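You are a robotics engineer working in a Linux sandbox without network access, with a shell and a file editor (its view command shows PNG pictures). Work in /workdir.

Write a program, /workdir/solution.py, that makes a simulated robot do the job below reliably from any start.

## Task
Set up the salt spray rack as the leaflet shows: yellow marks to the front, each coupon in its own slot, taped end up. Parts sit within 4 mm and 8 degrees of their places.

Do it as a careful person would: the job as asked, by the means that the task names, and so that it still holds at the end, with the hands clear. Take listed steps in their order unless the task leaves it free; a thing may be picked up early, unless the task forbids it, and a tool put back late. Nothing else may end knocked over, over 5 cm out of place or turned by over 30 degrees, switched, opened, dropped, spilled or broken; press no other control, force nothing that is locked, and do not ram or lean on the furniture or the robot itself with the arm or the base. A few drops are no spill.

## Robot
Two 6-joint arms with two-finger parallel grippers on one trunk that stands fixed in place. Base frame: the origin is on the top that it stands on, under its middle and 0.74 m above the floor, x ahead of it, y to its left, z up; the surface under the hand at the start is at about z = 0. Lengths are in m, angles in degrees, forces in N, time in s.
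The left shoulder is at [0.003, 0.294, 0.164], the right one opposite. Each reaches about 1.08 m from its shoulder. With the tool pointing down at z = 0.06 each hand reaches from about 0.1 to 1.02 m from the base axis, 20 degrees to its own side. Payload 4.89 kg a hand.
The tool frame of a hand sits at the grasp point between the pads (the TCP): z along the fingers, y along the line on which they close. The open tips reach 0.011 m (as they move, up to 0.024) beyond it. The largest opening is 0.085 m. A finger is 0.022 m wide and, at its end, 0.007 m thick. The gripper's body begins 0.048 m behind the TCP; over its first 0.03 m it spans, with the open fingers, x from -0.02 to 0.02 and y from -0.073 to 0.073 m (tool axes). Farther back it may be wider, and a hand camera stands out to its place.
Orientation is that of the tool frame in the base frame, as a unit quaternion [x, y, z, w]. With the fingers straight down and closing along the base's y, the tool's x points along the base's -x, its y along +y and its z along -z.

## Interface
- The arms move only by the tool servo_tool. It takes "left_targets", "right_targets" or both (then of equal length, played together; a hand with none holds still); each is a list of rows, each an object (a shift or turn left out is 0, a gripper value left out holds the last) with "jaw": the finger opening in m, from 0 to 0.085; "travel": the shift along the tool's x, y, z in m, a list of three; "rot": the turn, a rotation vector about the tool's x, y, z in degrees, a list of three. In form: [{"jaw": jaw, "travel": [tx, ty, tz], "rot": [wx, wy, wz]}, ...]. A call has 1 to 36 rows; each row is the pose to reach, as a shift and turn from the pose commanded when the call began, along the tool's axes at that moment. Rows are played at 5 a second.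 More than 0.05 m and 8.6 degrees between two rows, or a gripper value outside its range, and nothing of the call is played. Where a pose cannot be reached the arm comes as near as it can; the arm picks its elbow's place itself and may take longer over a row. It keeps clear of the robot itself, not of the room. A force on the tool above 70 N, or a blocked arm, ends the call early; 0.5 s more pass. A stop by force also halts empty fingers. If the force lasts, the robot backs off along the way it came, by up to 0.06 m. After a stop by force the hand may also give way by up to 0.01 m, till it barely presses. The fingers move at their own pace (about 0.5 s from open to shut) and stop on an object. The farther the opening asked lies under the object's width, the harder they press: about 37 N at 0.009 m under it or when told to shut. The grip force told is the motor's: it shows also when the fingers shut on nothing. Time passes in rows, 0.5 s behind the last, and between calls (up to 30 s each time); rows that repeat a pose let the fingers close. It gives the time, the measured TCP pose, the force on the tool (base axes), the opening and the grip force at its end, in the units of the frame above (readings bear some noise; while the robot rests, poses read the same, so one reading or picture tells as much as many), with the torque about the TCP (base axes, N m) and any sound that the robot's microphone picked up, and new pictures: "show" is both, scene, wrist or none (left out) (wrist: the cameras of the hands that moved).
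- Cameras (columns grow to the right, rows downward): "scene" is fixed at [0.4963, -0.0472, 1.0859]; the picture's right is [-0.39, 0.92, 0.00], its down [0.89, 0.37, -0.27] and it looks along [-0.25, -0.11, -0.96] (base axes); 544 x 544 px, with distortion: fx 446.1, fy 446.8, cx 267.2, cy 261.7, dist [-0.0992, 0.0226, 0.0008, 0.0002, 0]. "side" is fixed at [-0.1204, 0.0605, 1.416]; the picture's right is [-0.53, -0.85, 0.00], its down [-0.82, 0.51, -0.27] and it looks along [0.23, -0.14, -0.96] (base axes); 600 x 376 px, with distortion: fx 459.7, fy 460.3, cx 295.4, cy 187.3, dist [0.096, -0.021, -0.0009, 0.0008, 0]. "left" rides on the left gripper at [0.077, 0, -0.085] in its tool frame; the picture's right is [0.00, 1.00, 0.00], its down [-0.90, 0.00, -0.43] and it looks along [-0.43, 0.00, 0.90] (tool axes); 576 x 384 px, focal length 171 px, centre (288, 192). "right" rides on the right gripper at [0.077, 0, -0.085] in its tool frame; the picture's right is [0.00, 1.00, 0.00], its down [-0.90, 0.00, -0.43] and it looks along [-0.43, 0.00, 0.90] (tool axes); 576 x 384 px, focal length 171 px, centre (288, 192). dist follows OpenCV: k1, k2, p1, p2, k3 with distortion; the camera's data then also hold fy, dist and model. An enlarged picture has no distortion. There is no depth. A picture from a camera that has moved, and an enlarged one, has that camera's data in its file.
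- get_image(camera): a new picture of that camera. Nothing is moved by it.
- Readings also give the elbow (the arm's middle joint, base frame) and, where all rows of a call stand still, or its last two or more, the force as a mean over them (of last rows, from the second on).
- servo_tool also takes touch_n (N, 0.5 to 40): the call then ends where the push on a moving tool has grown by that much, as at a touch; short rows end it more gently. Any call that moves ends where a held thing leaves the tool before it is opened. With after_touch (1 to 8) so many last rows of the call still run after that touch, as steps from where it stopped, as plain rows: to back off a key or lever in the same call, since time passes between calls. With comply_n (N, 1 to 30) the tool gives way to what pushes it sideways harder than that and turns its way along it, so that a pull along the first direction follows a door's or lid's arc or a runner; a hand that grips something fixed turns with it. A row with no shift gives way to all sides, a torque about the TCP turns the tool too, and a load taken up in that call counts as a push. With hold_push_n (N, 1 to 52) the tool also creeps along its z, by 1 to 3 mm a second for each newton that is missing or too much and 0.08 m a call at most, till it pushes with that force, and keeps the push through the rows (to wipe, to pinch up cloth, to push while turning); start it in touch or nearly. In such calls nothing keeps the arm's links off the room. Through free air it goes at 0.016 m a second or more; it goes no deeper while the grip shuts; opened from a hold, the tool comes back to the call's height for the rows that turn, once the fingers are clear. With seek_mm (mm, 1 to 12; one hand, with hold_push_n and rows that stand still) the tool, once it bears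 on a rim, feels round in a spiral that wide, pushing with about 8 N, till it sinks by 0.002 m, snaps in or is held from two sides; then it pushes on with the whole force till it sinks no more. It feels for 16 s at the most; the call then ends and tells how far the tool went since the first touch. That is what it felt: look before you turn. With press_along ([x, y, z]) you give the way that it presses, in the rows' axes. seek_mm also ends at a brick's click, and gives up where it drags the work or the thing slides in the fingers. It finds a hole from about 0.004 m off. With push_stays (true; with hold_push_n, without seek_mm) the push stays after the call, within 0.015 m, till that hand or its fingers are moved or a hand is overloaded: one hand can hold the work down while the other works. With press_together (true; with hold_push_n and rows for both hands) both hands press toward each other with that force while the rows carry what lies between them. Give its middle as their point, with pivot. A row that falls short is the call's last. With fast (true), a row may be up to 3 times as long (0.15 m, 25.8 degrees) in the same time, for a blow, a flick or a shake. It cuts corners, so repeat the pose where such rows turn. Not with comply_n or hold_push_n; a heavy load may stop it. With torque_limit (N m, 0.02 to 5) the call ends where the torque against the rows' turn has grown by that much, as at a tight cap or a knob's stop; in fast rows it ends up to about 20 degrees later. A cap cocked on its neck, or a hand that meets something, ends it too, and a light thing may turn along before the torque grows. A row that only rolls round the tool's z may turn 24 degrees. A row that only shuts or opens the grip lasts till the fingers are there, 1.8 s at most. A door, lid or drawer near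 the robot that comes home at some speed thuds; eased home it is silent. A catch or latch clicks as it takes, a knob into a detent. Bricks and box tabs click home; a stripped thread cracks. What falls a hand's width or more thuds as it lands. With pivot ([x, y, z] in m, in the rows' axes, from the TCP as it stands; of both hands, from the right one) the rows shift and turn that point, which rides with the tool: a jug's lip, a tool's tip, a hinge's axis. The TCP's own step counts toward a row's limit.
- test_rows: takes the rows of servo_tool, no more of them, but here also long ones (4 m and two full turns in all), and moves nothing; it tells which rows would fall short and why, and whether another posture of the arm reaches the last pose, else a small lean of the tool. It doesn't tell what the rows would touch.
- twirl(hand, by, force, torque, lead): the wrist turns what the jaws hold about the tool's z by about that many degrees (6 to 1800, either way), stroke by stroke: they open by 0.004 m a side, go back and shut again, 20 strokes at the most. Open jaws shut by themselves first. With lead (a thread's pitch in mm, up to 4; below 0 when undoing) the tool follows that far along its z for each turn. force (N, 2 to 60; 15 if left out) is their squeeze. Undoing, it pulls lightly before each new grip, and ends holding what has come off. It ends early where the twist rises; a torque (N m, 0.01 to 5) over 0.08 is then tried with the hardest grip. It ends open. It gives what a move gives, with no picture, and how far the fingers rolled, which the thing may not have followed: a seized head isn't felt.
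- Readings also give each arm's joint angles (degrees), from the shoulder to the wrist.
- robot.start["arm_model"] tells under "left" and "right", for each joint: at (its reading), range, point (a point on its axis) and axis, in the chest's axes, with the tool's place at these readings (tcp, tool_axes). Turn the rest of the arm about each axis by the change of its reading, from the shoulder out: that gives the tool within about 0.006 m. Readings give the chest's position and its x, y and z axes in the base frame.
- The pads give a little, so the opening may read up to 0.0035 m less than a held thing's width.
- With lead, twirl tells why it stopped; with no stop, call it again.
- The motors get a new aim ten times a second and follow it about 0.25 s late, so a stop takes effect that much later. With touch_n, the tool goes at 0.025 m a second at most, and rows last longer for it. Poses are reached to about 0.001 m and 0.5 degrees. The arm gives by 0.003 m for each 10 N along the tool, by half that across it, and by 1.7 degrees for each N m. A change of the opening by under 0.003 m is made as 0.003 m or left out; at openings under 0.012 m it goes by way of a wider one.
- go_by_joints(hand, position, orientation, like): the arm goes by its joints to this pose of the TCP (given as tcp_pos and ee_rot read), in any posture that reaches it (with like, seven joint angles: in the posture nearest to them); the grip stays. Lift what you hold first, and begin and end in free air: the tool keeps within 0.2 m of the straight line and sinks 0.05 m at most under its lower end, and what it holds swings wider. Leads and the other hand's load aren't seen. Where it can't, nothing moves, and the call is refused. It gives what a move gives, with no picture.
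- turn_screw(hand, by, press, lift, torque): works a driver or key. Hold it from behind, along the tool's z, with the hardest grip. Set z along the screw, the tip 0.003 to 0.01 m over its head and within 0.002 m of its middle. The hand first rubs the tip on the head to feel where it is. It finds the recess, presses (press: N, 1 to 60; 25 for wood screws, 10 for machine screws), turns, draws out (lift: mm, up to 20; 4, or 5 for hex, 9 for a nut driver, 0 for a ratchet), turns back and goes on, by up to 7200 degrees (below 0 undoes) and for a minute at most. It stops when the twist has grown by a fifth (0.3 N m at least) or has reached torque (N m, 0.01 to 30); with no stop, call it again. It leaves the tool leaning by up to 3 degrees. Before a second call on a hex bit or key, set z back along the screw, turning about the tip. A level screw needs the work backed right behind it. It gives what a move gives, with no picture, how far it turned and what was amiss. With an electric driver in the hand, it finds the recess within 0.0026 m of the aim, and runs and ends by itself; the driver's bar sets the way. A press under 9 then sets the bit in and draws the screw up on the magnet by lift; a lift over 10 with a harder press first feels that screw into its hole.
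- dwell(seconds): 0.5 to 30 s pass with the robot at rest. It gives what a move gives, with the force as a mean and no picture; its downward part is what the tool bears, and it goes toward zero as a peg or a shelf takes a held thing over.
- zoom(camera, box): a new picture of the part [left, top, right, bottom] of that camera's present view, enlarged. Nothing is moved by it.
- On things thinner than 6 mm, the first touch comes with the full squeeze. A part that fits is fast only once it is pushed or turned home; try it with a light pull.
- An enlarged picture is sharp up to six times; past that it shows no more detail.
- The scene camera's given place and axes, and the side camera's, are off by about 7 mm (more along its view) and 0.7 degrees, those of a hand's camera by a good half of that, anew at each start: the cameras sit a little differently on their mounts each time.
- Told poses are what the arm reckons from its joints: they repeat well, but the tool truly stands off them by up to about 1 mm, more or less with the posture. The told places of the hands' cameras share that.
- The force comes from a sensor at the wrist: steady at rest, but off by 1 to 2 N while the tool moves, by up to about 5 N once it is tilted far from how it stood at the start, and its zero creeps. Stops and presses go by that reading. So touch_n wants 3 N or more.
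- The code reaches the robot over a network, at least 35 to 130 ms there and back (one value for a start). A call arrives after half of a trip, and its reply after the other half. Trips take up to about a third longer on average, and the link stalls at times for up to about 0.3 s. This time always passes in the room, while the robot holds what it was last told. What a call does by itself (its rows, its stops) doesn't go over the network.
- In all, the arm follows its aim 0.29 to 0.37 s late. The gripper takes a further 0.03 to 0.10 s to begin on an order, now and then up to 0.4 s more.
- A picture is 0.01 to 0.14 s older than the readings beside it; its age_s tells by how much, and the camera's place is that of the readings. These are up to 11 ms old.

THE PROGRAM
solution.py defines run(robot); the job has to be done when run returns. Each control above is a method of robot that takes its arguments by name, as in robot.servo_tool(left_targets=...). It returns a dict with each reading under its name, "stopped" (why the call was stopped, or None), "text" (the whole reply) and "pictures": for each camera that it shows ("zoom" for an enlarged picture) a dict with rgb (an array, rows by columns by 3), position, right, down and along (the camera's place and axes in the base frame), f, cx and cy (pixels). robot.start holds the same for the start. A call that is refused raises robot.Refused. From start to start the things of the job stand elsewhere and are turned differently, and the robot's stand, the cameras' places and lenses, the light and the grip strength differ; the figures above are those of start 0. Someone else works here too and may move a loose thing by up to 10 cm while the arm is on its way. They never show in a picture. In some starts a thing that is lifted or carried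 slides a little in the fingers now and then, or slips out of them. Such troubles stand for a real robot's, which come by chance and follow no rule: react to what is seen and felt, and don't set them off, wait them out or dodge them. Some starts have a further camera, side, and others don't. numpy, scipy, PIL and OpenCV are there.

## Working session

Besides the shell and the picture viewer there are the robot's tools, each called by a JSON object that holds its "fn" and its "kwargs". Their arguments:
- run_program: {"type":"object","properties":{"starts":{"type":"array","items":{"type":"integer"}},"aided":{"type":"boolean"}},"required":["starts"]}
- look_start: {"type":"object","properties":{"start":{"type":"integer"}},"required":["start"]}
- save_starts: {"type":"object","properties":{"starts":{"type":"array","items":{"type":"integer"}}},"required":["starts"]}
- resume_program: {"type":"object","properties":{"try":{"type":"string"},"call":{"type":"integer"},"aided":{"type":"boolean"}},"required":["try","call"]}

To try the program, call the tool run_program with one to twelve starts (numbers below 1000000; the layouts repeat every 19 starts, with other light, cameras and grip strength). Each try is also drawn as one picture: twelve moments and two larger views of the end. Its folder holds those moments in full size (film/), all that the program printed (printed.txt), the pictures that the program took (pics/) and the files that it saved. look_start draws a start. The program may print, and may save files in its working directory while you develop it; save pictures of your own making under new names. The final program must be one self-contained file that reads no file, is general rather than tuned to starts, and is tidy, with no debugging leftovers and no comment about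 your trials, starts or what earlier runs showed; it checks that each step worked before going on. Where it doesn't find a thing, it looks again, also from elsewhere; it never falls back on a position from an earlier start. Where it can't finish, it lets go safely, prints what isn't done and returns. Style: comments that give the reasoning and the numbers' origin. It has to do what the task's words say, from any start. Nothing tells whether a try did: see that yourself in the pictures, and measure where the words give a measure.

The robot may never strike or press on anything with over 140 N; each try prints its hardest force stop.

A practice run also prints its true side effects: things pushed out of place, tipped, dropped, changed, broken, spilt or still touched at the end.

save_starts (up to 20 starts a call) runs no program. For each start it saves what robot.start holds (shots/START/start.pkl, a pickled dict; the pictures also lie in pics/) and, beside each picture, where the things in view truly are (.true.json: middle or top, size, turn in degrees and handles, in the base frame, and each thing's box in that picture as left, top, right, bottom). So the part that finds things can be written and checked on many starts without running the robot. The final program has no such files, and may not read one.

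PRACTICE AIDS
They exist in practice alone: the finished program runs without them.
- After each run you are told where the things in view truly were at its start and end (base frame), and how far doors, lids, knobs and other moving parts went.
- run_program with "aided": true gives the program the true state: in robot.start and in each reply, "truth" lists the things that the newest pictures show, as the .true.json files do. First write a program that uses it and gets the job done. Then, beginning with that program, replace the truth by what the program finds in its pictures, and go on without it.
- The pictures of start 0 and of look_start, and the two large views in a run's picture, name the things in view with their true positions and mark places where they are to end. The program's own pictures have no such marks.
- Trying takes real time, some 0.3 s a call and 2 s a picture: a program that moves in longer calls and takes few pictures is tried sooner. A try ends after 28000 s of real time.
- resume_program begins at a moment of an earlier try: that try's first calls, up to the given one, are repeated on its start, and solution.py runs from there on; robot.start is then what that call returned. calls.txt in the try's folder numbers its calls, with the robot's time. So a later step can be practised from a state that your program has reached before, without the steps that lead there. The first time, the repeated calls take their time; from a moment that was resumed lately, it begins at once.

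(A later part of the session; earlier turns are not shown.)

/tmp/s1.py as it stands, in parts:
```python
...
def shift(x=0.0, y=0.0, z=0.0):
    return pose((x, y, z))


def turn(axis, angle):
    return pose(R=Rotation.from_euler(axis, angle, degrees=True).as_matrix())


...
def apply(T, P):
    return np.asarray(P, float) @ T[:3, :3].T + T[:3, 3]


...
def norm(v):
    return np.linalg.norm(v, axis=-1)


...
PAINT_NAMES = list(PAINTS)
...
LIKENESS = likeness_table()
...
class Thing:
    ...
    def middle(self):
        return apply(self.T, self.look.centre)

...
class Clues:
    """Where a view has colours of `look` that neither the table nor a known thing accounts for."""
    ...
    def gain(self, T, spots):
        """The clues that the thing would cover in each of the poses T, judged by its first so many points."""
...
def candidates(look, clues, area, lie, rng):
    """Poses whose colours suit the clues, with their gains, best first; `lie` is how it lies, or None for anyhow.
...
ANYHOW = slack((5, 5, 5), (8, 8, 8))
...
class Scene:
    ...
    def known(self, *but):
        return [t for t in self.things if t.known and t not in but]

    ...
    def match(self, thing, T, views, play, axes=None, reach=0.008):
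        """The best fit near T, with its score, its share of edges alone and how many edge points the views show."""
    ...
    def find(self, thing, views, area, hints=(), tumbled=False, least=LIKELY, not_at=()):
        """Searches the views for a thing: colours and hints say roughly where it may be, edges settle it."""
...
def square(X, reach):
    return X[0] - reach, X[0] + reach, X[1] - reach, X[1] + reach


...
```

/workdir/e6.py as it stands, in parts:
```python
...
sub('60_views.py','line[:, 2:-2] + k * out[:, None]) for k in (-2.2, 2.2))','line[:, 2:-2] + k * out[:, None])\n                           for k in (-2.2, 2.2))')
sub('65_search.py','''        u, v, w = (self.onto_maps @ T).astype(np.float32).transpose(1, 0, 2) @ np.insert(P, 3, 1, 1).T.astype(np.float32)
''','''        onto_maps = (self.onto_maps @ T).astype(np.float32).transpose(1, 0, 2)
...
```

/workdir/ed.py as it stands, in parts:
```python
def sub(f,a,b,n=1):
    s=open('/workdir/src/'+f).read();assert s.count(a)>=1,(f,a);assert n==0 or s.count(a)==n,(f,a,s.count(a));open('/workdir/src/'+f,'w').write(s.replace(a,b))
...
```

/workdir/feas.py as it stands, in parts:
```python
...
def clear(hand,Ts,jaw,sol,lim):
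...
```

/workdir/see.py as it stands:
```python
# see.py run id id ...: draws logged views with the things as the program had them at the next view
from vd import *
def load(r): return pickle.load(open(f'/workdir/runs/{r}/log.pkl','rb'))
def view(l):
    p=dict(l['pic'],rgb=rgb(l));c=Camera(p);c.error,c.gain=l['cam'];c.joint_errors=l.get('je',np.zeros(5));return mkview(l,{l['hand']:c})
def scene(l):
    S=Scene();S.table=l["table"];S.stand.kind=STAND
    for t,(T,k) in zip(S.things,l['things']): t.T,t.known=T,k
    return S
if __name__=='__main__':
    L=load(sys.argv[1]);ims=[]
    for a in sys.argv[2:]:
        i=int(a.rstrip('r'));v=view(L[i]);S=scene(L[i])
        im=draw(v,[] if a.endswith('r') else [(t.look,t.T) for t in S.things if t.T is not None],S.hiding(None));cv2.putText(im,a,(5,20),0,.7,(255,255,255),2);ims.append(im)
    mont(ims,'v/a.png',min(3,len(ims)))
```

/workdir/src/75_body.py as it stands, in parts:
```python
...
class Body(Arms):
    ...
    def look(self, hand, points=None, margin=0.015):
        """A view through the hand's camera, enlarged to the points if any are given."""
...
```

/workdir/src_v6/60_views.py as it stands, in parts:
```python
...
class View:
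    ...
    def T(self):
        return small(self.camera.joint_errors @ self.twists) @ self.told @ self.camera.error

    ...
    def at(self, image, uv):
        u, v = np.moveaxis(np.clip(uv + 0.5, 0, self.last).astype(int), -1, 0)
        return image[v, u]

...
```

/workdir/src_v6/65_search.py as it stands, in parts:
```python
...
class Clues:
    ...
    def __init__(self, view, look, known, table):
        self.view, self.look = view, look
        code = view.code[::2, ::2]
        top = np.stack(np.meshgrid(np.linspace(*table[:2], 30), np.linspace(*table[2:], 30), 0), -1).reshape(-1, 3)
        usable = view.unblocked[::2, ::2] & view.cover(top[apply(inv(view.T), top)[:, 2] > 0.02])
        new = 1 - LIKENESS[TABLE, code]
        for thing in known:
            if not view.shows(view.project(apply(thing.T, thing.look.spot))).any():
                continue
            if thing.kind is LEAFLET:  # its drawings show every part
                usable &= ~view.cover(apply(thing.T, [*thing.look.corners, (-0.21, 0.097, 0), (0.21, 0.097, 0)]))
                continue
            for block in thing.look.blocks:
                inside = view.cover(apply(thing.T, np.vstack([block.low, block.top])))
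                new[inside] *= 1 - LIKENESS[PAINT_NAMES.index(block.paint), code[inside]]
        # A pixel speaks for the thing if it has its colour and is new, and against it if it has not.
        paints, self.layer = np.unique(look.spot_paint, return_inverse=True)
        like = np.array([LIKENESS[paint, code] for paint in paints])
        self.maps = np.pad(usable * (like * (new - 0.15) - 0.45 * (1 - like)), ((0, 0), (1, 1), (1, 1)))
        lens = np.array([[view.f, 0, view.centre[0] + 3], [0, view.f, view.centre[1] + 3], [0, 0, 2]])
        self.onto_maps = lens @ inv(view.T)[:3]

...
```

View /workdir/v/a.png

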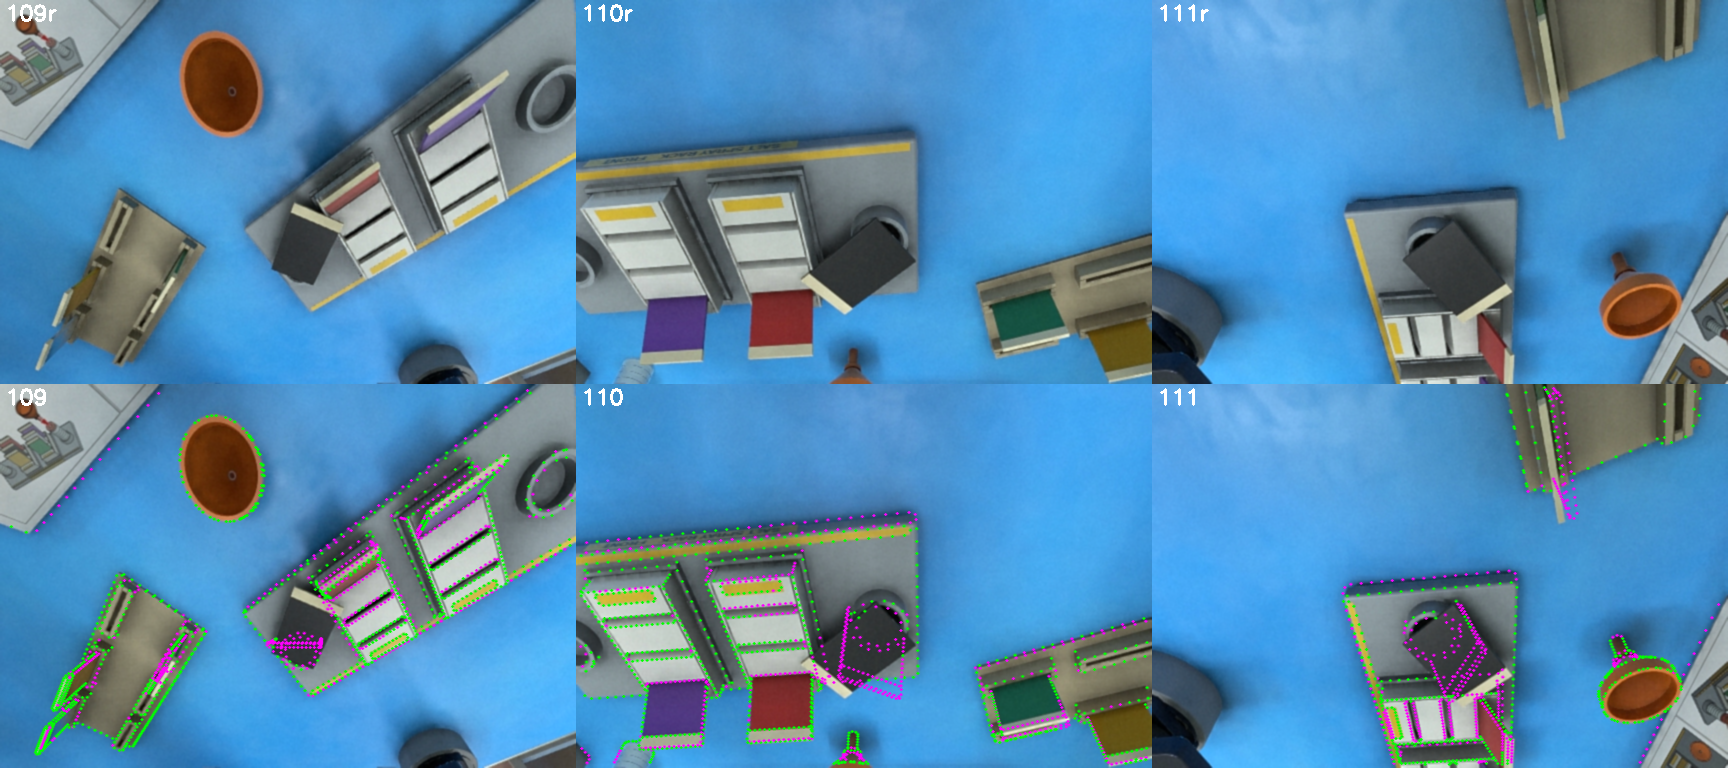

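```bash
cd /workdir && export OMP_NUM_THREADS=1; cat > t2.py <<'E'
from see import *
L=load('026_start3811');V=[view(L[i]) for i in(109,110,111)];S=scene(L[111]);t=[t for t in S.things if t.name=='black'][0]
for v,uv in zip(V,[(308,245),(285,265),(305,268)]):
    uv=np.array([uv],float);c=v.at(v.code,uv);print([(n,round(float(LIKENESS[i,c[0]]),2)) for i,n in enumerate(PAINT_NAMES) if LIKENESS[i,c[0]]>.05])
best=max((S.match(t,shift(.287,.04,.041)@turn('z',a)@turn('x',84)@shift(z=-.0375),V,ANYHOW) for a in range(0,360,15)),key=lambda m:m.score);print(best.score,best.edges,best.shown,apply(best.T,t.look.centre))
cl=[Clues(v,t.look,S.known(t),S.table) for v in V]
print('true gain',[c.gain(best.T[None],200) for c in cl])
for lie in [*t.kind.lies,None]:
    C=list(candidates(t.look,cl,square(t.middle(),.22),lie,S.rng))[:6];print([(round(float(g),3),(apply(T,t.look.centre)*1e3).round().tolist()) for g,T in C])
cv2.imwrite('v/a.png',np.hstack([np.vstack([np.clip(c.maps[k]*200+100,0,255) for k in range(2)]) for c in cl]).astype('u1'))
E
python3 t2.py; cat src/35_looks.py; sed -n '/^class Camera/,/^class Edges/p' src/60_views.py
```

```text
[('grey', 0.87), ('white', 0.34), ('shade', 0.9), ('tape', 0.42), ('yellow', 0.05), ('clear', 0.17), ('black', 0.81), ('nickel', 0.21), ('green', 0.06), ('finish', 0.81)]
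[('grey', 0.9), ('white', 0.15), ('shade', 1.0), ('beige', 0.09), ('tape', 0.65), ('yellow', 0.09), ('clear', 0.08), ('black', 0.95), ('nickel', 0.41), ('green', 0.11), ('finish', 0.95)]
[('grey', 0.94), ('white', 0.18), ('shade', 1.0), ('beige', 0.1), ('tape', 0.79), ('yellow', 0.11), ('clear', 0.11), ('black', 0.88), ('nickel', 0.56), ('green', 0.1), ('finish', 0.88)]
0.5352553931538474 0.6277736712320883 249.00000000000006 [0.2864 0.0404 0.0406]
true gain [array([0.0737], dtype=float32), array([0.0149], dtype=float32), array([-0.0182], dtype=float32)]
[(0.0, [62.0, 232.0, 2.0]), (0.0, [68.0, 258.0, 2.0]), (0.0, [81.0, 260.0, 2.0]), (0.0, [74.0, 267.0, 2.0]), (0.0, [73.0, 272.0, 2.0]), (0.0, [92.0, 270.0, 2.0])]
[(0.0, [84.0, 207.0, 38.0]), (0.0, [100.0, 245.0, 38.0]), (0.0, [62.0, 261.0, 38.0]), (0.0, [496.0, 23.0, 38.0]), (0.0, [84.0, 179.0, 38.0]), (0.0, [496.0, -69.0, 38.0])]
[(0.0, [90.0, 238.0, 53.0]), (0.0, [139.0, 260.0, 52.0]), (0.0, [497.0, -137.0, 48.0]), (0.0, [483.0, -21.0, 46.0]), (0.0, [133.0, 263.0, 91.0]), (0.0, [147.0, 258.0, 45.0])]


# ------------------------------------------------------------------ how things look
class Block:
    """A painted convex piece of a thing: a box, or a cone about z with radii `foot` and `top`.

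    A block without height is a mark on the one under it."""

    def __init__(self, solid, paint, foot=None):
        self.solid, self.paint = solid, paint
        x, y, z = solid.half
        if solid.round:
            a = np.radians(np.arange(0, 360, 6))
            top = x * np.column_stack([np.cos(a), np.sin(a)])
            low = top * (1 if foot is None else foot / x)
            self.solid = Solid(solid.T, (low[0, 0], low[0, 0], z), round_=True)
        else:
            low = top = np.array([(x, y), (-x, y), (-x, -y), (x, -y)])
        self.low, self.top = (apply(solid.T, np.insert(c, 2, h, 1)) for c, h in ((low, -z), (top, z)))
        self.axis, self.mark = solid.T[:3, 2], z == 0

    def edges(self):
        """Each edge's ends, the normals of its two faces, and whether it only shows in outline."""
        low, top = self.low, self.top
        low2, top2 = np.roll(low, -1, 0), np.roll(top, -1, 0)
        up = np.tile(self.axis, (len(top), 1))
        if self.mark:
            return [(top, top2, up, 0 * up, False)]
        side = unit(np.cross(top2 - top, top - low))
        return [(top, top2, up, side, False), (low, low2, side, -up, False),
                (top, low, side, np.roll(side, 1, 0), self.solid.round)]

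    def triangles(self):
        low, top = self.low, self.top
        low2, top2 = np.roll(low, -1, 0), np.roll(top, -1, 0)
        faces = [(top, top2, 0 * top + top.mean(0)), (low2, low, 0 * low + low.mean(0)),
                 (low, low2, top2), (low, top2, top)]
        return np.hstack(faces[:1] if self.mark else faces)


class Look:
    """Points on a thing's edges, `spacing` apart, and points spread over its faces."""

    def __init__(self, spacing, *blocks):
        self.blocks = blocks
        self.corners = np.vstack([(b.low, b.top)[i] for b in blocks for i in (0, 1)])
        self.centre = (self.corners.min(0) + self.corners.max(0)) / 2
        self.size = norm(self.corners - self.centre).max()
        rng = np.random.default_rng(0)
        rims, spots = [], []
        for i, block in enumerate(blocks):
            for A, B, N1, N2, smooth in block.edges():
                for j, (a, b, n1, n2) in enumerate(zip(A, B, N1, N2)):
                    n = norm(b - a) / spacing
                    n = round(n) if n > 1 else int((j + 1) * n) - int(j * n)
                    rims += [(*(a + (k + 0.5) / n * (b - a)), *unit(b - a), *n1, *n2, smooth, i) for k in range(n)]
            a, b, c = block.triangles()
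            N = np.cross(b - a, c - a) / 2
            area = norm(N).sum()
            # Small blocks get more than their share of points: they tell the most.
            n = int(70 * np.sqrt(area) / self.size) + 1
            t = np.searchsorted(np.cumsum(norm(N)), (np.arange(n) + 0.5) / n * area)
            P = np.einsum("nk,knx->nx", rng.dirichlet((1, 1, 1), n), [a[t], b[t], c[t]])
            bare = np.all([o.solid.distance(P) > (0.0015 if o.mark else -0.0002)
                           for o in blocks if o is not block] + [np.ones(n, bool)], 0)
            spots += [(*p, *normal, i) for p, normal in zip(P[bare], unit(N[t][bare]))]
        rims, spots = np.array(rims), rng.permutation(spots)
        paints = np.array([PAINT_NAMES.index(b.paint) for b in blocks])
        self.rim, self.tangent, self.normal1, self.normal2 = np.split(rims[:, :12], 4, 1)
        self.smooth, self.rim_paint = rims[:, 12] > 0, paints[rims[:, 13].astype(int)]
        self.spot, self.spot_normal = spots[:, :3], spots[:, 3:6]
        self.spot_paint = paints[spots[:, 6].astype(int)]
        self.solids = [b.solid.moved(np.eye(4), -0.0001) for b in blocks if not b.mark]

    def outline(self, eye):
        """The edge points that face the eye, and which of them are creases between two faces in view."""
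        ray = eye - self.rim
        first, second = np.sum(self.normal1 * ray, 1) > 0, np.sum(self.normal2 * ray, 1) > 0
        crease = first & second
        i = np.flatnonzero((first | second) & ~(crease & self.smooth))
        # The edges run anticlockwise round their first face.
        outward = np.where(first[:, None], np.cross(self.tangent, self.normal1), np.cross(self.normal2, self.tangent))
        return i, outward[i], crease[i]
class Camera:
    """What has been found out about a camera: how it truly sits, how far off its arm's joints read (in units
    of their slack), and its colour cast."""

    def __init__(self, picture):
        self.f, self.centre = picture["f"], np.array([picture["cx"], picture["cy"]])
        self.size = np.array(picture["rgb"].shape[1::-1])
        self.error, self.joint_errors = np.eye(4), np.zeros(5)
        self.gain, self.blues, self.whitened = np.ones(3), [], False

    def part(self, points, margin):
        """The box to enlarge, 3.5 times at most, for points given in the camera's frame."""
        half = middle = self.size / 2
        if points is not None:
            depth = np.maximum(points[:, 2:], 0.03)
            low = np.clip(self.centre + self.f * np.min((points[:, :2] - margin) / depth, 0), 0, self.size)
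            high = np.clip(self.centre + self.f * np.max((points[:, :2] + margin) / depth, 0), 0, self.size)
            half = half * np.clip(np.max((high - low) / self.size), 1 / 3.5, 1)
            middle = np.clip((low + high) / 2, half, self.size - half)
        return [int(round(v)) for v in (*(middle - half), *(middle + half))]

    def balance(self, picture):
        """Sets the gains so that the table, which fills much of a picture from high up, has its usual blue."""
        rgb = picture["rgb"][::4, ::4].reshape(-1, 3).astype(float)
        red, blue, bright = colour(rgb).T
        table = (red < -0.4) & (blue > 0.1) & (bright > 4)
        if table.sum() > 100 and not self.whitened:
            self.blues.append(np.median(rgb[table], 0))
            self.gain = TABLE_RGB / np.median(self.blues, 0)

    def whiten(self, views, base, solids):
        """Sets the hue for good by the base's grey top, for glare makes the table paler than it is."""
        top = (base.look.spot_normal[:, 2] > 0.9) & (base.look.spot_paint == PAINT_NAMES.index("grey"))
        X, greys = apply(base.T, base.look.spot[top]), []
        for view in views:
            if view.camera is self:
                greys += list(view.at(view.rgb, view.project(X[view.sees(X, solids)])) / view.gain)
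        if len(greys) > 50:
            hue = BASE_RGB / np.median(greys, 0).clip(1)
            self.gain, self.whitened = hue * self.gain[1] / hue[1], True


class View:
    """A picture with its camera's pose and the solids of the robot that may be in it."""

    def __init__(self, picture, camera, tool, twists, robot):
        self.camera, self.twists, self.robot, self.f, self.gain = camera, twists, robot, picture["f"], camera.gain
        axes = np.column_stack([picture[k] for k in ("right", "down", "along")])
        self.told = pose((tool @ MOUNT)[:3, 3], Rotation.from_matrix(axes).as_matrix())
        self.centre = np.array([picture["cx"], picture["cy"]]) - 0.5
        rgb = picture["rgb"] * self.gain
        self.rgb = cv2.GaussianBlur(rgb.astype(np.float32), (0, 0), 0.8)
        self.last = np.array(rgb.shape[1::-1]) - 1
        self.code = (np.minimum(self.rgb, 255).astype(np.int32) // 4) @ np.array([4096, 64, 1], np.int32)

    @property
    def T(self):
        return small(self.camera.joint_errors @ self.twists) @ self.told @ self.camera.error

    def project(self, X):
        d = apply(inv(self.T), X)
        return self.centre + self.f * d[..., :2] / np.maximum(d[..., 2:], 1e-4)

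    def shows(self, uv, margin=3):
        return np.all((uv > margin) & (uv < self.last - margin), -1)

    def at(self, image, uv):
        u, v = np.moveaxis(np.clip(uv + 0.5, 0, self.last).astype(int), -1, 0)
        return image[v, u]

    def likeness(self, paint, uv):
        return LIKENESS[paint, self.at(self.code, uv)]

    def rays(self, uv):
        return apply(self.T, np.insert((uv - self.centre) / self.f, 2, 1, -1)) - self.T[:3, 3]

    def cover(self, X):
        """The pixels (every second one) inside the outline of the points X, or next to it."""
        mask = np.zeros(self.code[::2, ::2].shape, np.uint8)
        if len(X):
            pixels = np.clip(self.project(X) / 2, -1e4, 1e4).round().astype(np.int32)
            cv2.fillConvexPoly(mask, cv2.convexHull(pixels), 1)
        return cv2.dilate(mask, None) > 0

    @cached_property
    def unblocked(self):
        """The pixels in which the robot is not before the table, worked out for every eighth."""
        u, v = np.meshgrid(np.arange(3.5, self.last[0], 8), np.arange(3.5, self.last[1], 8))
        ray, eye = self.rays(np.column_stack([u.ravel(), v.ravel()])), self.T[:3, 3]
        X = eye + ray * (eye[2] / np.maximum(-ray[:, 2:], 0.05))
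        seen = (self.sees(X, []) & (ray[:, 2] < -0.05)).reshape(u.shape).astype(np.uint8)
        return cv2.resize(seen, self.code.shape[::-1], interpolation=cv2.INTER_NEAREST) > 0

    def sees(self, X, solids):
        """Which points lie in the picture with neither the solids nor the robot before them."""
        seen, eye = self.shows(self.project(X)), self.T[:3, 3]
        if seen.any():
            # Only solids that reach into the cone from the eye round the points are tried.
            axis = X[seen].mean(0) - eye
            spread = norm(X[seen] - eye - axis).max()
            for s in solids + self.robot:
                t = np.clip((s.T[:3, 3] - eye) @ axis / (axis @ axis), 0, 1)
                if norm(eye + t * axis - s.T[:3, 3]) < norm(s.reach) * (1 + spread / norm(axis)) + t * spread:
                    seen &= ~s.blocks(eye, X)
        return seen


# ------------------------------------------------------------------ fitting a thing to its edges
PEAKS = 4


class Edges:
```

```bash
cd /workdir && export OMP_NUM_THREADS=1; cat > fs.py <<'E'
# replays the first find of each logged search: fs.py [kinds]
from see import *
import glob,re,ast,time
def cases():
    C=[]
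    for f in sorted(glob.glob('runs/02[0-9]_*/log.txt')+glob.glob('runs/03[0-9]_*/log.txt')):
        r=f.split('/')[1];want=None;seen=set()
        if not os.path.exists(f'runs/{r}/log.pkl'): continue
        for l in open(f):
            m=re.match(r'\s*[\d.]+\s+search (\w+) call',l)
            if m: want=m[1];continue
            m=re.match(r'\s*[\d.]+\s+find -> (\w+) (\w+) [\d.]+ (\[[\d, ]*\])',l)
            if m and m[1]==want:
                ids=ast.literal_eval(m[3]);want=None
                if 0<len(ids)<=3: C.append((r,m[1],ids))
    return C
_c={}
def one(c):
    r,name,ids=c
    if r not in _c: _c.clear();_c[r]=load(r)
    L=_c[r];V=[view(L[i]) for i in ids];S=scene(L[ids[-1]])
    ts=[t for t in S.things if t.name==name and not t.known and t.T is not None]
    if not ts: return None
    t=ts[0];tr={}
    for l in L[ids[0]:ids[-1]+4]: tr.update(l['truth'])
    if name not in tr: return None
    t0=time.time();ok=S.find(t,V,square(t.middle(),.22),[t.T],True)
    e=min(norm(np.array(x['centre'])-t.middle()) for x in tr[name]) if ok else None
    return r,name,ids[0],'ok' if ok and e<.008 else 'WRONG' if ok else 'MISS',round(time.time()-t0,1)
if __name__=='__main__':
    from multiprocessing import Pool
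    C=[c for c in cases() if len(sys.argv)<2 or c[1] in sys.argv[1:]];print(len(C),flush=True)
    with Pool(2) as p: R=[r for r in p.map(one,C,4) if r]
    print(Counter((r[1],r[3]) for r in R),sum(r[4] for r in R));[print(*r) for r in R if r[3]!='ok']
E
time timeout 560 python3 fs.py black nickel; cat o1.txt | cut -c1-200
```

```text
58
Counter({('nickel', 'ok'): 21, ('black', 'ok'): 18, ('black', 'MISS'): 11, ('black', 'WRONG'): 7, ('nickel', 'WRONG'): 1}) 125.2
024_start3817 black 162 WRONG 2.5
024_start3817 black 183 WRONG 3.0
024_start3817 black 192 WRONG 2.8
024_start3817 black 294 WRONG 3.1
025_start3801 black 84 MISS 0.8
025_start3801 black 111 WRONG 0.8
026_start3811 black 109 MISS 0.8
026_start3811 black 135 MISS 0.9
026_start3811 nickel 154 WRONG 2.8
026_start3811 black 185 MISS 1.0
026_start3811 black 204 MISS 1.3
026_start3811 black 223 MISS 0.9
026_start3811 black 247 MISS 1.1
026_start3811 black 266 WRONG 1.3
026_start3811 black 285 MISS 1.1
026_start3811 black 304 MISS 1.3
026_start3811 black 355 MISS 0.8
026_start3811 black 373 MISS 0.4
026_start3816 black 114 WRONG 1.8
14 1004 21s 664 q-18 nick:r6.5F blac:r8.6F nr0 {} ['True', 'False']
8 1004 22s 511 q-92  nr24 {'Trouble: there is no way to the funnel.': 1} []
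9 1004 21s 538 q8 blac:l13.9 nr0 {} []
17 1004 39s 555 q-39 blac:l10.3D blac:r6.9F nick:r8.8F bras:r6.5F nr7 {} ['False', 'True', 'False']
2 1004 17s 492 q23 blac:r5.8F nr1 {} ['True']
13 1004 16s 510 q-42  nr0 {} []
16 1004 20s 510 q40 blac:r5.5F nr0 {} ['True']
1 1004 13s 532 q-38  nr0 {} []
0 1004 14s 470 q28  nr0 {} []
8 1005 13s 533 q-38  nr0 {} []
7 1004 19s 480 q25  nr2 {} []
14 1005 38s 639 q-20 nick:r6.5F blac:r7.2F nr2 {} ['True', 'False']
17 1005 68s 566 q-96 blac:l10.4D blac:r7.1F nick:r8.8F bras:r6.5F nr8 {} ['False', 'True', 'False']
real	1m6.577s
user	1m5.741s
sys	0m0.446s
```

```bash
cd /workdir && export OMP_NUM_THREADS=1; head -5 vd.py; cat > /tmp/e.py <<'E'
from ed import *
sub('65_search.py','''                new[inside] *= 1 - LIKENESS[PAINT_NAMES.index(block.paint), code[inside]]
''','''                # Only its own colour and little else, for the dark finish is much like grey in shadow.
                new[inside] *= 1 - LIKENESS[PAINT_NAMES.index(block.paint), code[inside]] ** 10
''')
E
python3 /tmp/e.py; ./mk.sh devtail.py; python3 t2.py; time timeout 560 python3 fs.py black nickel
```

```text
# vision development helpers
from dev import *
import time,sys,os
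for f in sorted(glob.glob('/workdir/src/*.py')): exec(compile(open(f).read(),f,'exec'))
KINDS={k.name:k for k in (LEAFLET,BASE,STAND,REST,COMB,FUNNEL,COLLECTOR,*COUPONS)};LOOKS={n:k.look for n,k in KINDS.items()};COLOURS=[k.name for k in COUPONS]
2517 solution.py
[('grey', 0.87), ('white', 0.34), ('shade', 0.9), ('tape', 0.42), ('yellow', 0.05), ('clear', 0.17), ('black', 0.81), ('nickel', 0.21), ('green', 0.06), ('finish', 0.81)]
[('grey', 0.9), ('white', 0.15), ('shade', 1.0), ('beige', 0.09), ('tape', 0.65), ('yellow', 0.09), ('clear', 0.08), ('black', 0.95), ('nickel', 0.41), ('green', 0.11), ('finish', 0.95)]
[('grey', 0.94), ('white', 0.18), ('shade', 1.0), ('beige', 0.1), ('tape', 0.79), ('yellow', 0.11), ('clear', 0.11), ('black', 0.88), ('nickel', 0.56), ('green', 0.1), ('finish', 0.88)]
0.5352553931538474 0.6277736712320883 249.00000000000006 [0.2864 0.0404 0.0406]
true gain [array([0.2721], dtype=float32), array([0.2064], dtype=float32), array([0.1405], dtype=float32)]
[(0.209, [280.0, 47.0, 2.0]), (0.198, [283.0, 50.0, 2.0]), (0.192, [284.0, 50.0, 2.0]), (0.192, [289.0, 46.0, 2.0]), (0.172, [291.0, 40.0, 2.0]), (0.086, [297.0, 38.0, 2.0])]
[(0.297, [290.0, 25.0, 38.0]), (0.29, [298.0, 32.0, 38.0]), (0.285, [300.0, 33.0, 38.0]), (0.281, [300.0, 33.0, 38.0]), (0.28, [301.0, 34.0, 38.0]), (0.273, [288.0, 23.0, 38.0])]
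[(0.681, [288.0, 40.0, 37.0]), (0.659, [288.0, 40.0, 38.0]), (0.65, [289.0, 39.0, 33.0]), (0.639, [287.0, 41.0, 40.0]), (0.635, [286.0, 41.0, 41.0]), (0.614, [286.0, 40.0, 42.0])]
58
Counter({('black', 'ok'): 27, ('nickel', 'ok'): 20, ('black', 'WRONG'): 7, ('nickel', 'WRONG'): 2, ('black', 'MISS'): 2}) 147.1
024_start3817 black 162 WRONG 2.7
024_start3817 black 192 WRONG 3.0
025_start5702 nickel 98 WRONG 2.6
026_start3811 nickel 154 WRONG 3.3
026_start3811 black 247 WRONG 2.0
026_start3811 black 266 WRONG 1.3
026_start3811 black 304 WRONG 1.2
026_start3811 black 355 MISS 0.7
026_start3811 black 373 MISS 0.5
026_start3815 black 94 WRONG 2.4
026_start3816 black 114 WRONG 1.3
real	1m18.292s
user	1m17.543s
sys	0m0.402s
```

View /workdir/v/a.png

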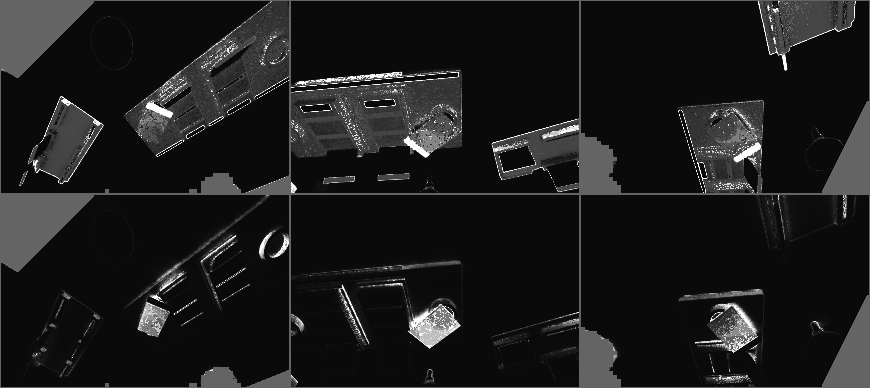

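```bash
cd /workdir && export OMP_NUM_THREADS=1; python3 - <<'E'
s=open('fs.py').read()
s=s.replace("round(time.time()-t0,1)\n","round(time.time()-t0,1),ok and (round(e*1e3),(t.middle()*1e3).round().tolist(),round(S.match(t,t.T,V,ANYHOW).score,2)),[(np.round(np.array(x['centre'])*1e3).tolist(),x['tilt']) for x in tr[name]]\n")
open('fs.py','w').write(s)
E
time timeout 560 python3 fs.py; cat o1.txt | tail -n +14 | cut -c1-200
```

```text
210
Counter({('funnel', 'ok'): 49, ('purple', 'ok'): 35, ('black', 'ok'): 27, ('nickel', 'ok'): 20, ('comb', 'ok'): 18, ('red', 'ok'): 18, ('green', 'ok'): 12, ('brass', 'ok'): 7, ('black', 'WRONG'): 7, ('collector', 'ok'): 6, ('funnel', 'WRONG'): 2, ('collector', 'WRONG'): 2, ('nickel', 'WRONG'): 2, ('black', 'MISS'): 2, ('stand', 'ok'): 1, ('purple', 'WRONG'): 1, ('base', 'ok'): 1}) 576.3
021_start25 funnel 40 WRONG 4.2 (37, [205.0, -432.0, 49.0], np.float64(0.15)) [([201.0, -414.0, 17.0], 69), ([602.0, -286.0, 36.0], 0)]
021_start36 funnel 52 WRONG 3.3 (35, [157.0, 50.0, 44.0], np.float64(0.16)) [([142.0, 66.0, 17.0], 69), ([315.0, 74.0, 36.0], 0)]
024_start3817 black 162 WRONG 2.9 (10, [382.0, 494.0, 18.0], np.float64(0.4)) [([390.0, 490.0, 22.0], 90)]
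024_start3817 black 192 WRONG 4.0 (14, [382.0, 491.0, 11.0], np.float64(0.53)) [([388.0, 485.0, 22.0], 90)]
025_start3809 collector 173 WRONG 2.8 (231, [-6.0, 12.0, 16.0], np.float64(0.61)) [([426.0, 147.0, 38.0], 180), ([186.0, -110.0, 56.0], 0)]
025_start5702 nickel 98 WRONG 3.1 (67, [178.0, 271.0, 33.0], np.float64(0.31)) [([237.0, 263.0, 2.0], 90)]
026_start3802 purple 85 WRONG 2.6 (11, [174.0, 202.0, 38.0], np.float64(0.55)) [([167.0, 194.0, 41.0], 14)]
026_start3810 collector 171 WRONG 2.9 (151, [297.0, -119.0, 47.0], np.float64(0.12)) [([482.0, -435.0, 16.0], 90), ([297.0, -270.0, 38.0], 0)]
026_start3811 nickel 154 WRONG 2.6 (68, [342.0, 227.0, 41.0], np.float64(0.34)) [([358.0, 288.0, 15.0], 87)]
026_start3811 black 247 WRONG 1.9 (17, [275.0, 32.0, 50.0], np.float64(0.21)) [([287.0, 40.0, 41.0], 83)]
026_start3811 black 266 WRONG 1.7 (42, [268.0, 17.0, 71.0], np.float64(0.21)) [([287.0, 40.0, 41.0], 83)]
026_start3811 black 304 WRONG 1.6 (12, [290.0, 38.0, 30.0], np.float64(0.24)) [([287.0, 40.0, 41.0], 83)]
026_start3811 black 355 MISS 0.3 False [([287.0, 40.0, 41.0], 83)]
026_start3811 black 373 MISS 0.1 False [([287.0, 40.0, 41.0], 83)]
026_start3815 black 94 WRONG 2.3 (228, [41.0, 1.0, 2.0], np.float64(0.38)) [([169.0, 189.0, 2.0], 90)]
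026_start3816 black 114 WRONG 2.8 (10, [178.0, 220.0, 28.0], np.float64(0.63)) [([183.0, 221.0, 36.0], 34)]
9 1005 43s 509 q4 blac:l13.3 nr0 {} []
2 1005 18s 488 q18 blac:r5.8F nr0 {} ['True']
13 1005 27s 503 q-15  nr0 {} []
16 1005 56s 530 q34 blac:r5.5F nr2 {} ['True']
1 1005 33s 505 q-97  nr0 {} []
7 1005 21s 464 q30  nr0 {} []
0 1005 35s 467 q21  nr2 {} []
8 1006 37s 514 q-93 blac:r5.9F nick:r6.5F nr28 {'Trouble: there is no way to the funnel.': 1} ['True', 'True']
14 1006 36s 700 q-32 nick:r6.5F blac:r8.5F nr0 {} ['True', 'False']
9 1006 43s 488 q-3 blac:l12.4 nr0 {} []
2 1006 32s 487 q25 blac:r5.8F nr1 {} ['True']
17 1006 110s 544 q-98 blac:l11.0D blac:r7.4F nick:r8.8F bras:r6.5F nr11 {} ['False', 'True', 'False']
16 1006 34s 486 q31 blac:r5.5F nr0 {} ['True']
1 1006 28s 514 q-33  nr0 {} []
13 1006 36s 505 q-102  nr2 {} []
0 1006 32s 457 q22  nr0 {} []
7 1006 27s 471 q22  nr0 {} []
8 1007 42s 511 q-101 blac:r6.0F nr30 {} ['True']
14 1007 41s 631 q-25 nick:r6.5F blac:r8.7F nr0 {} ['True', 'False']
9 1007 56s 546 q1 blac:l13.2 nr0 {} []
real	5m13.478s
user	5m5.668s
sys	0m0.642s
```

```bash
cd /workdir; ps aux | grep -c "fake.py"; wc -l o1.txt; grep -c "Not in place" o1.txt; tail -30 o1.txt | cut -c1-220; wc -l src/*.py
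```

```text
4
38 o1.txt
0
0 1004 14s 470 q28  nr0 {} []
8 1005 13s 533 q-38  nr0 {} []
7 1004 19s 480 q25  nr2 {} []
14 1005 38s 639 q-20 nick:r6.5F blac:r7.2F nr2 {} ['True', 'False']
17 1005 68s 566 q-96 blac:l10.4D blac:r7.1F nick:r8.8F bras:r6.5F nr8 {} ['False', 'True', 'False']
9 1005 43s 509 q4 blac:l13.3 nr0 {} []
2 1005 18s 488 q18 blac:r5.8F nr0 {} ['True']
13 1005 27s 503 q-15  nr0 {} []
16 1005 56s 530 q34 blac:r5.5F nr2 {} ['True']
1 1005 33s 505 q-97  nr0 {} []
7 1005 21s 464 q30  nr0 {} []
0 1005 35s 467 q21  nr2 {} []
8 1006 37s 514 q-93 blac:r5.9F nick:r6.5F nr28 {'Trouble: there is no way to the funnel.': 1} ['True', 'True']
14 1006 36s 700 q-32 nick:r6.5F blac:r8.5F nr0 {} ['True', 'False']
9 1006 43s 488 q-3 blac:l12.4 nr0 {} []
2 1006 32s 487 q25 blac:r5.8F nr1 {} ['True']
17 1006 110s 544 q-98 blac:l11.0D blac:r7.4F nick:r8.8F bras:r6.5F nr11 {} ['False', 'True', 'False']
16 1006 34s 486 q31 blac:r5.5F nr0 {} ['True']
1 1006 28s 514 q-33  nr0 {} []
13 1006 36s 505 q-102  nr2 {} []
0 1006 32s 457 q22  nr0 {} []
7 1006 27s 471 q22  nr0 {} []
8 1007 42s 511 q-101 blac:r6.0F nr30 {} ['True']
14 1007 41s 631 q-25 nick:r6.5F blac:r8.7F nr0 {} ['True', 'False']
9 1007 56s 546 q1 blac:l13.2 nr0 {} []
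17 1007 66s 640 q-23 comb:l7.1 blac:l10.5D nick:l16.1D blac:r7.1F bras:r6.5F nr8 {} ['False', 'False']
2 1007 15s 484 q25 blac:r5.9F nr1 {} ['True']
16 1007 12s 480 q31 blac:r5.5F nr0 {} ['True']
13 1007 12s 497 q-100  nr0 {} []
1 1007 12s 509 q-22  nr0 {} []
   103 src/10_geom.py
    82 src/20_kin.py
   141 src/30_solids.py
    46 src/33_paints.py
    83 src/35_looks.py
   179 src/40_parts.py
    80 src/50_arms.py
   171 src/55_plan.py
   256 src/60_views.py
   105 src/65_search.py
   222 src/70_scene.py
   257 src/75_body.py
   229 src/80_planner.py
   440 src/90_job.py
  2394 total
```

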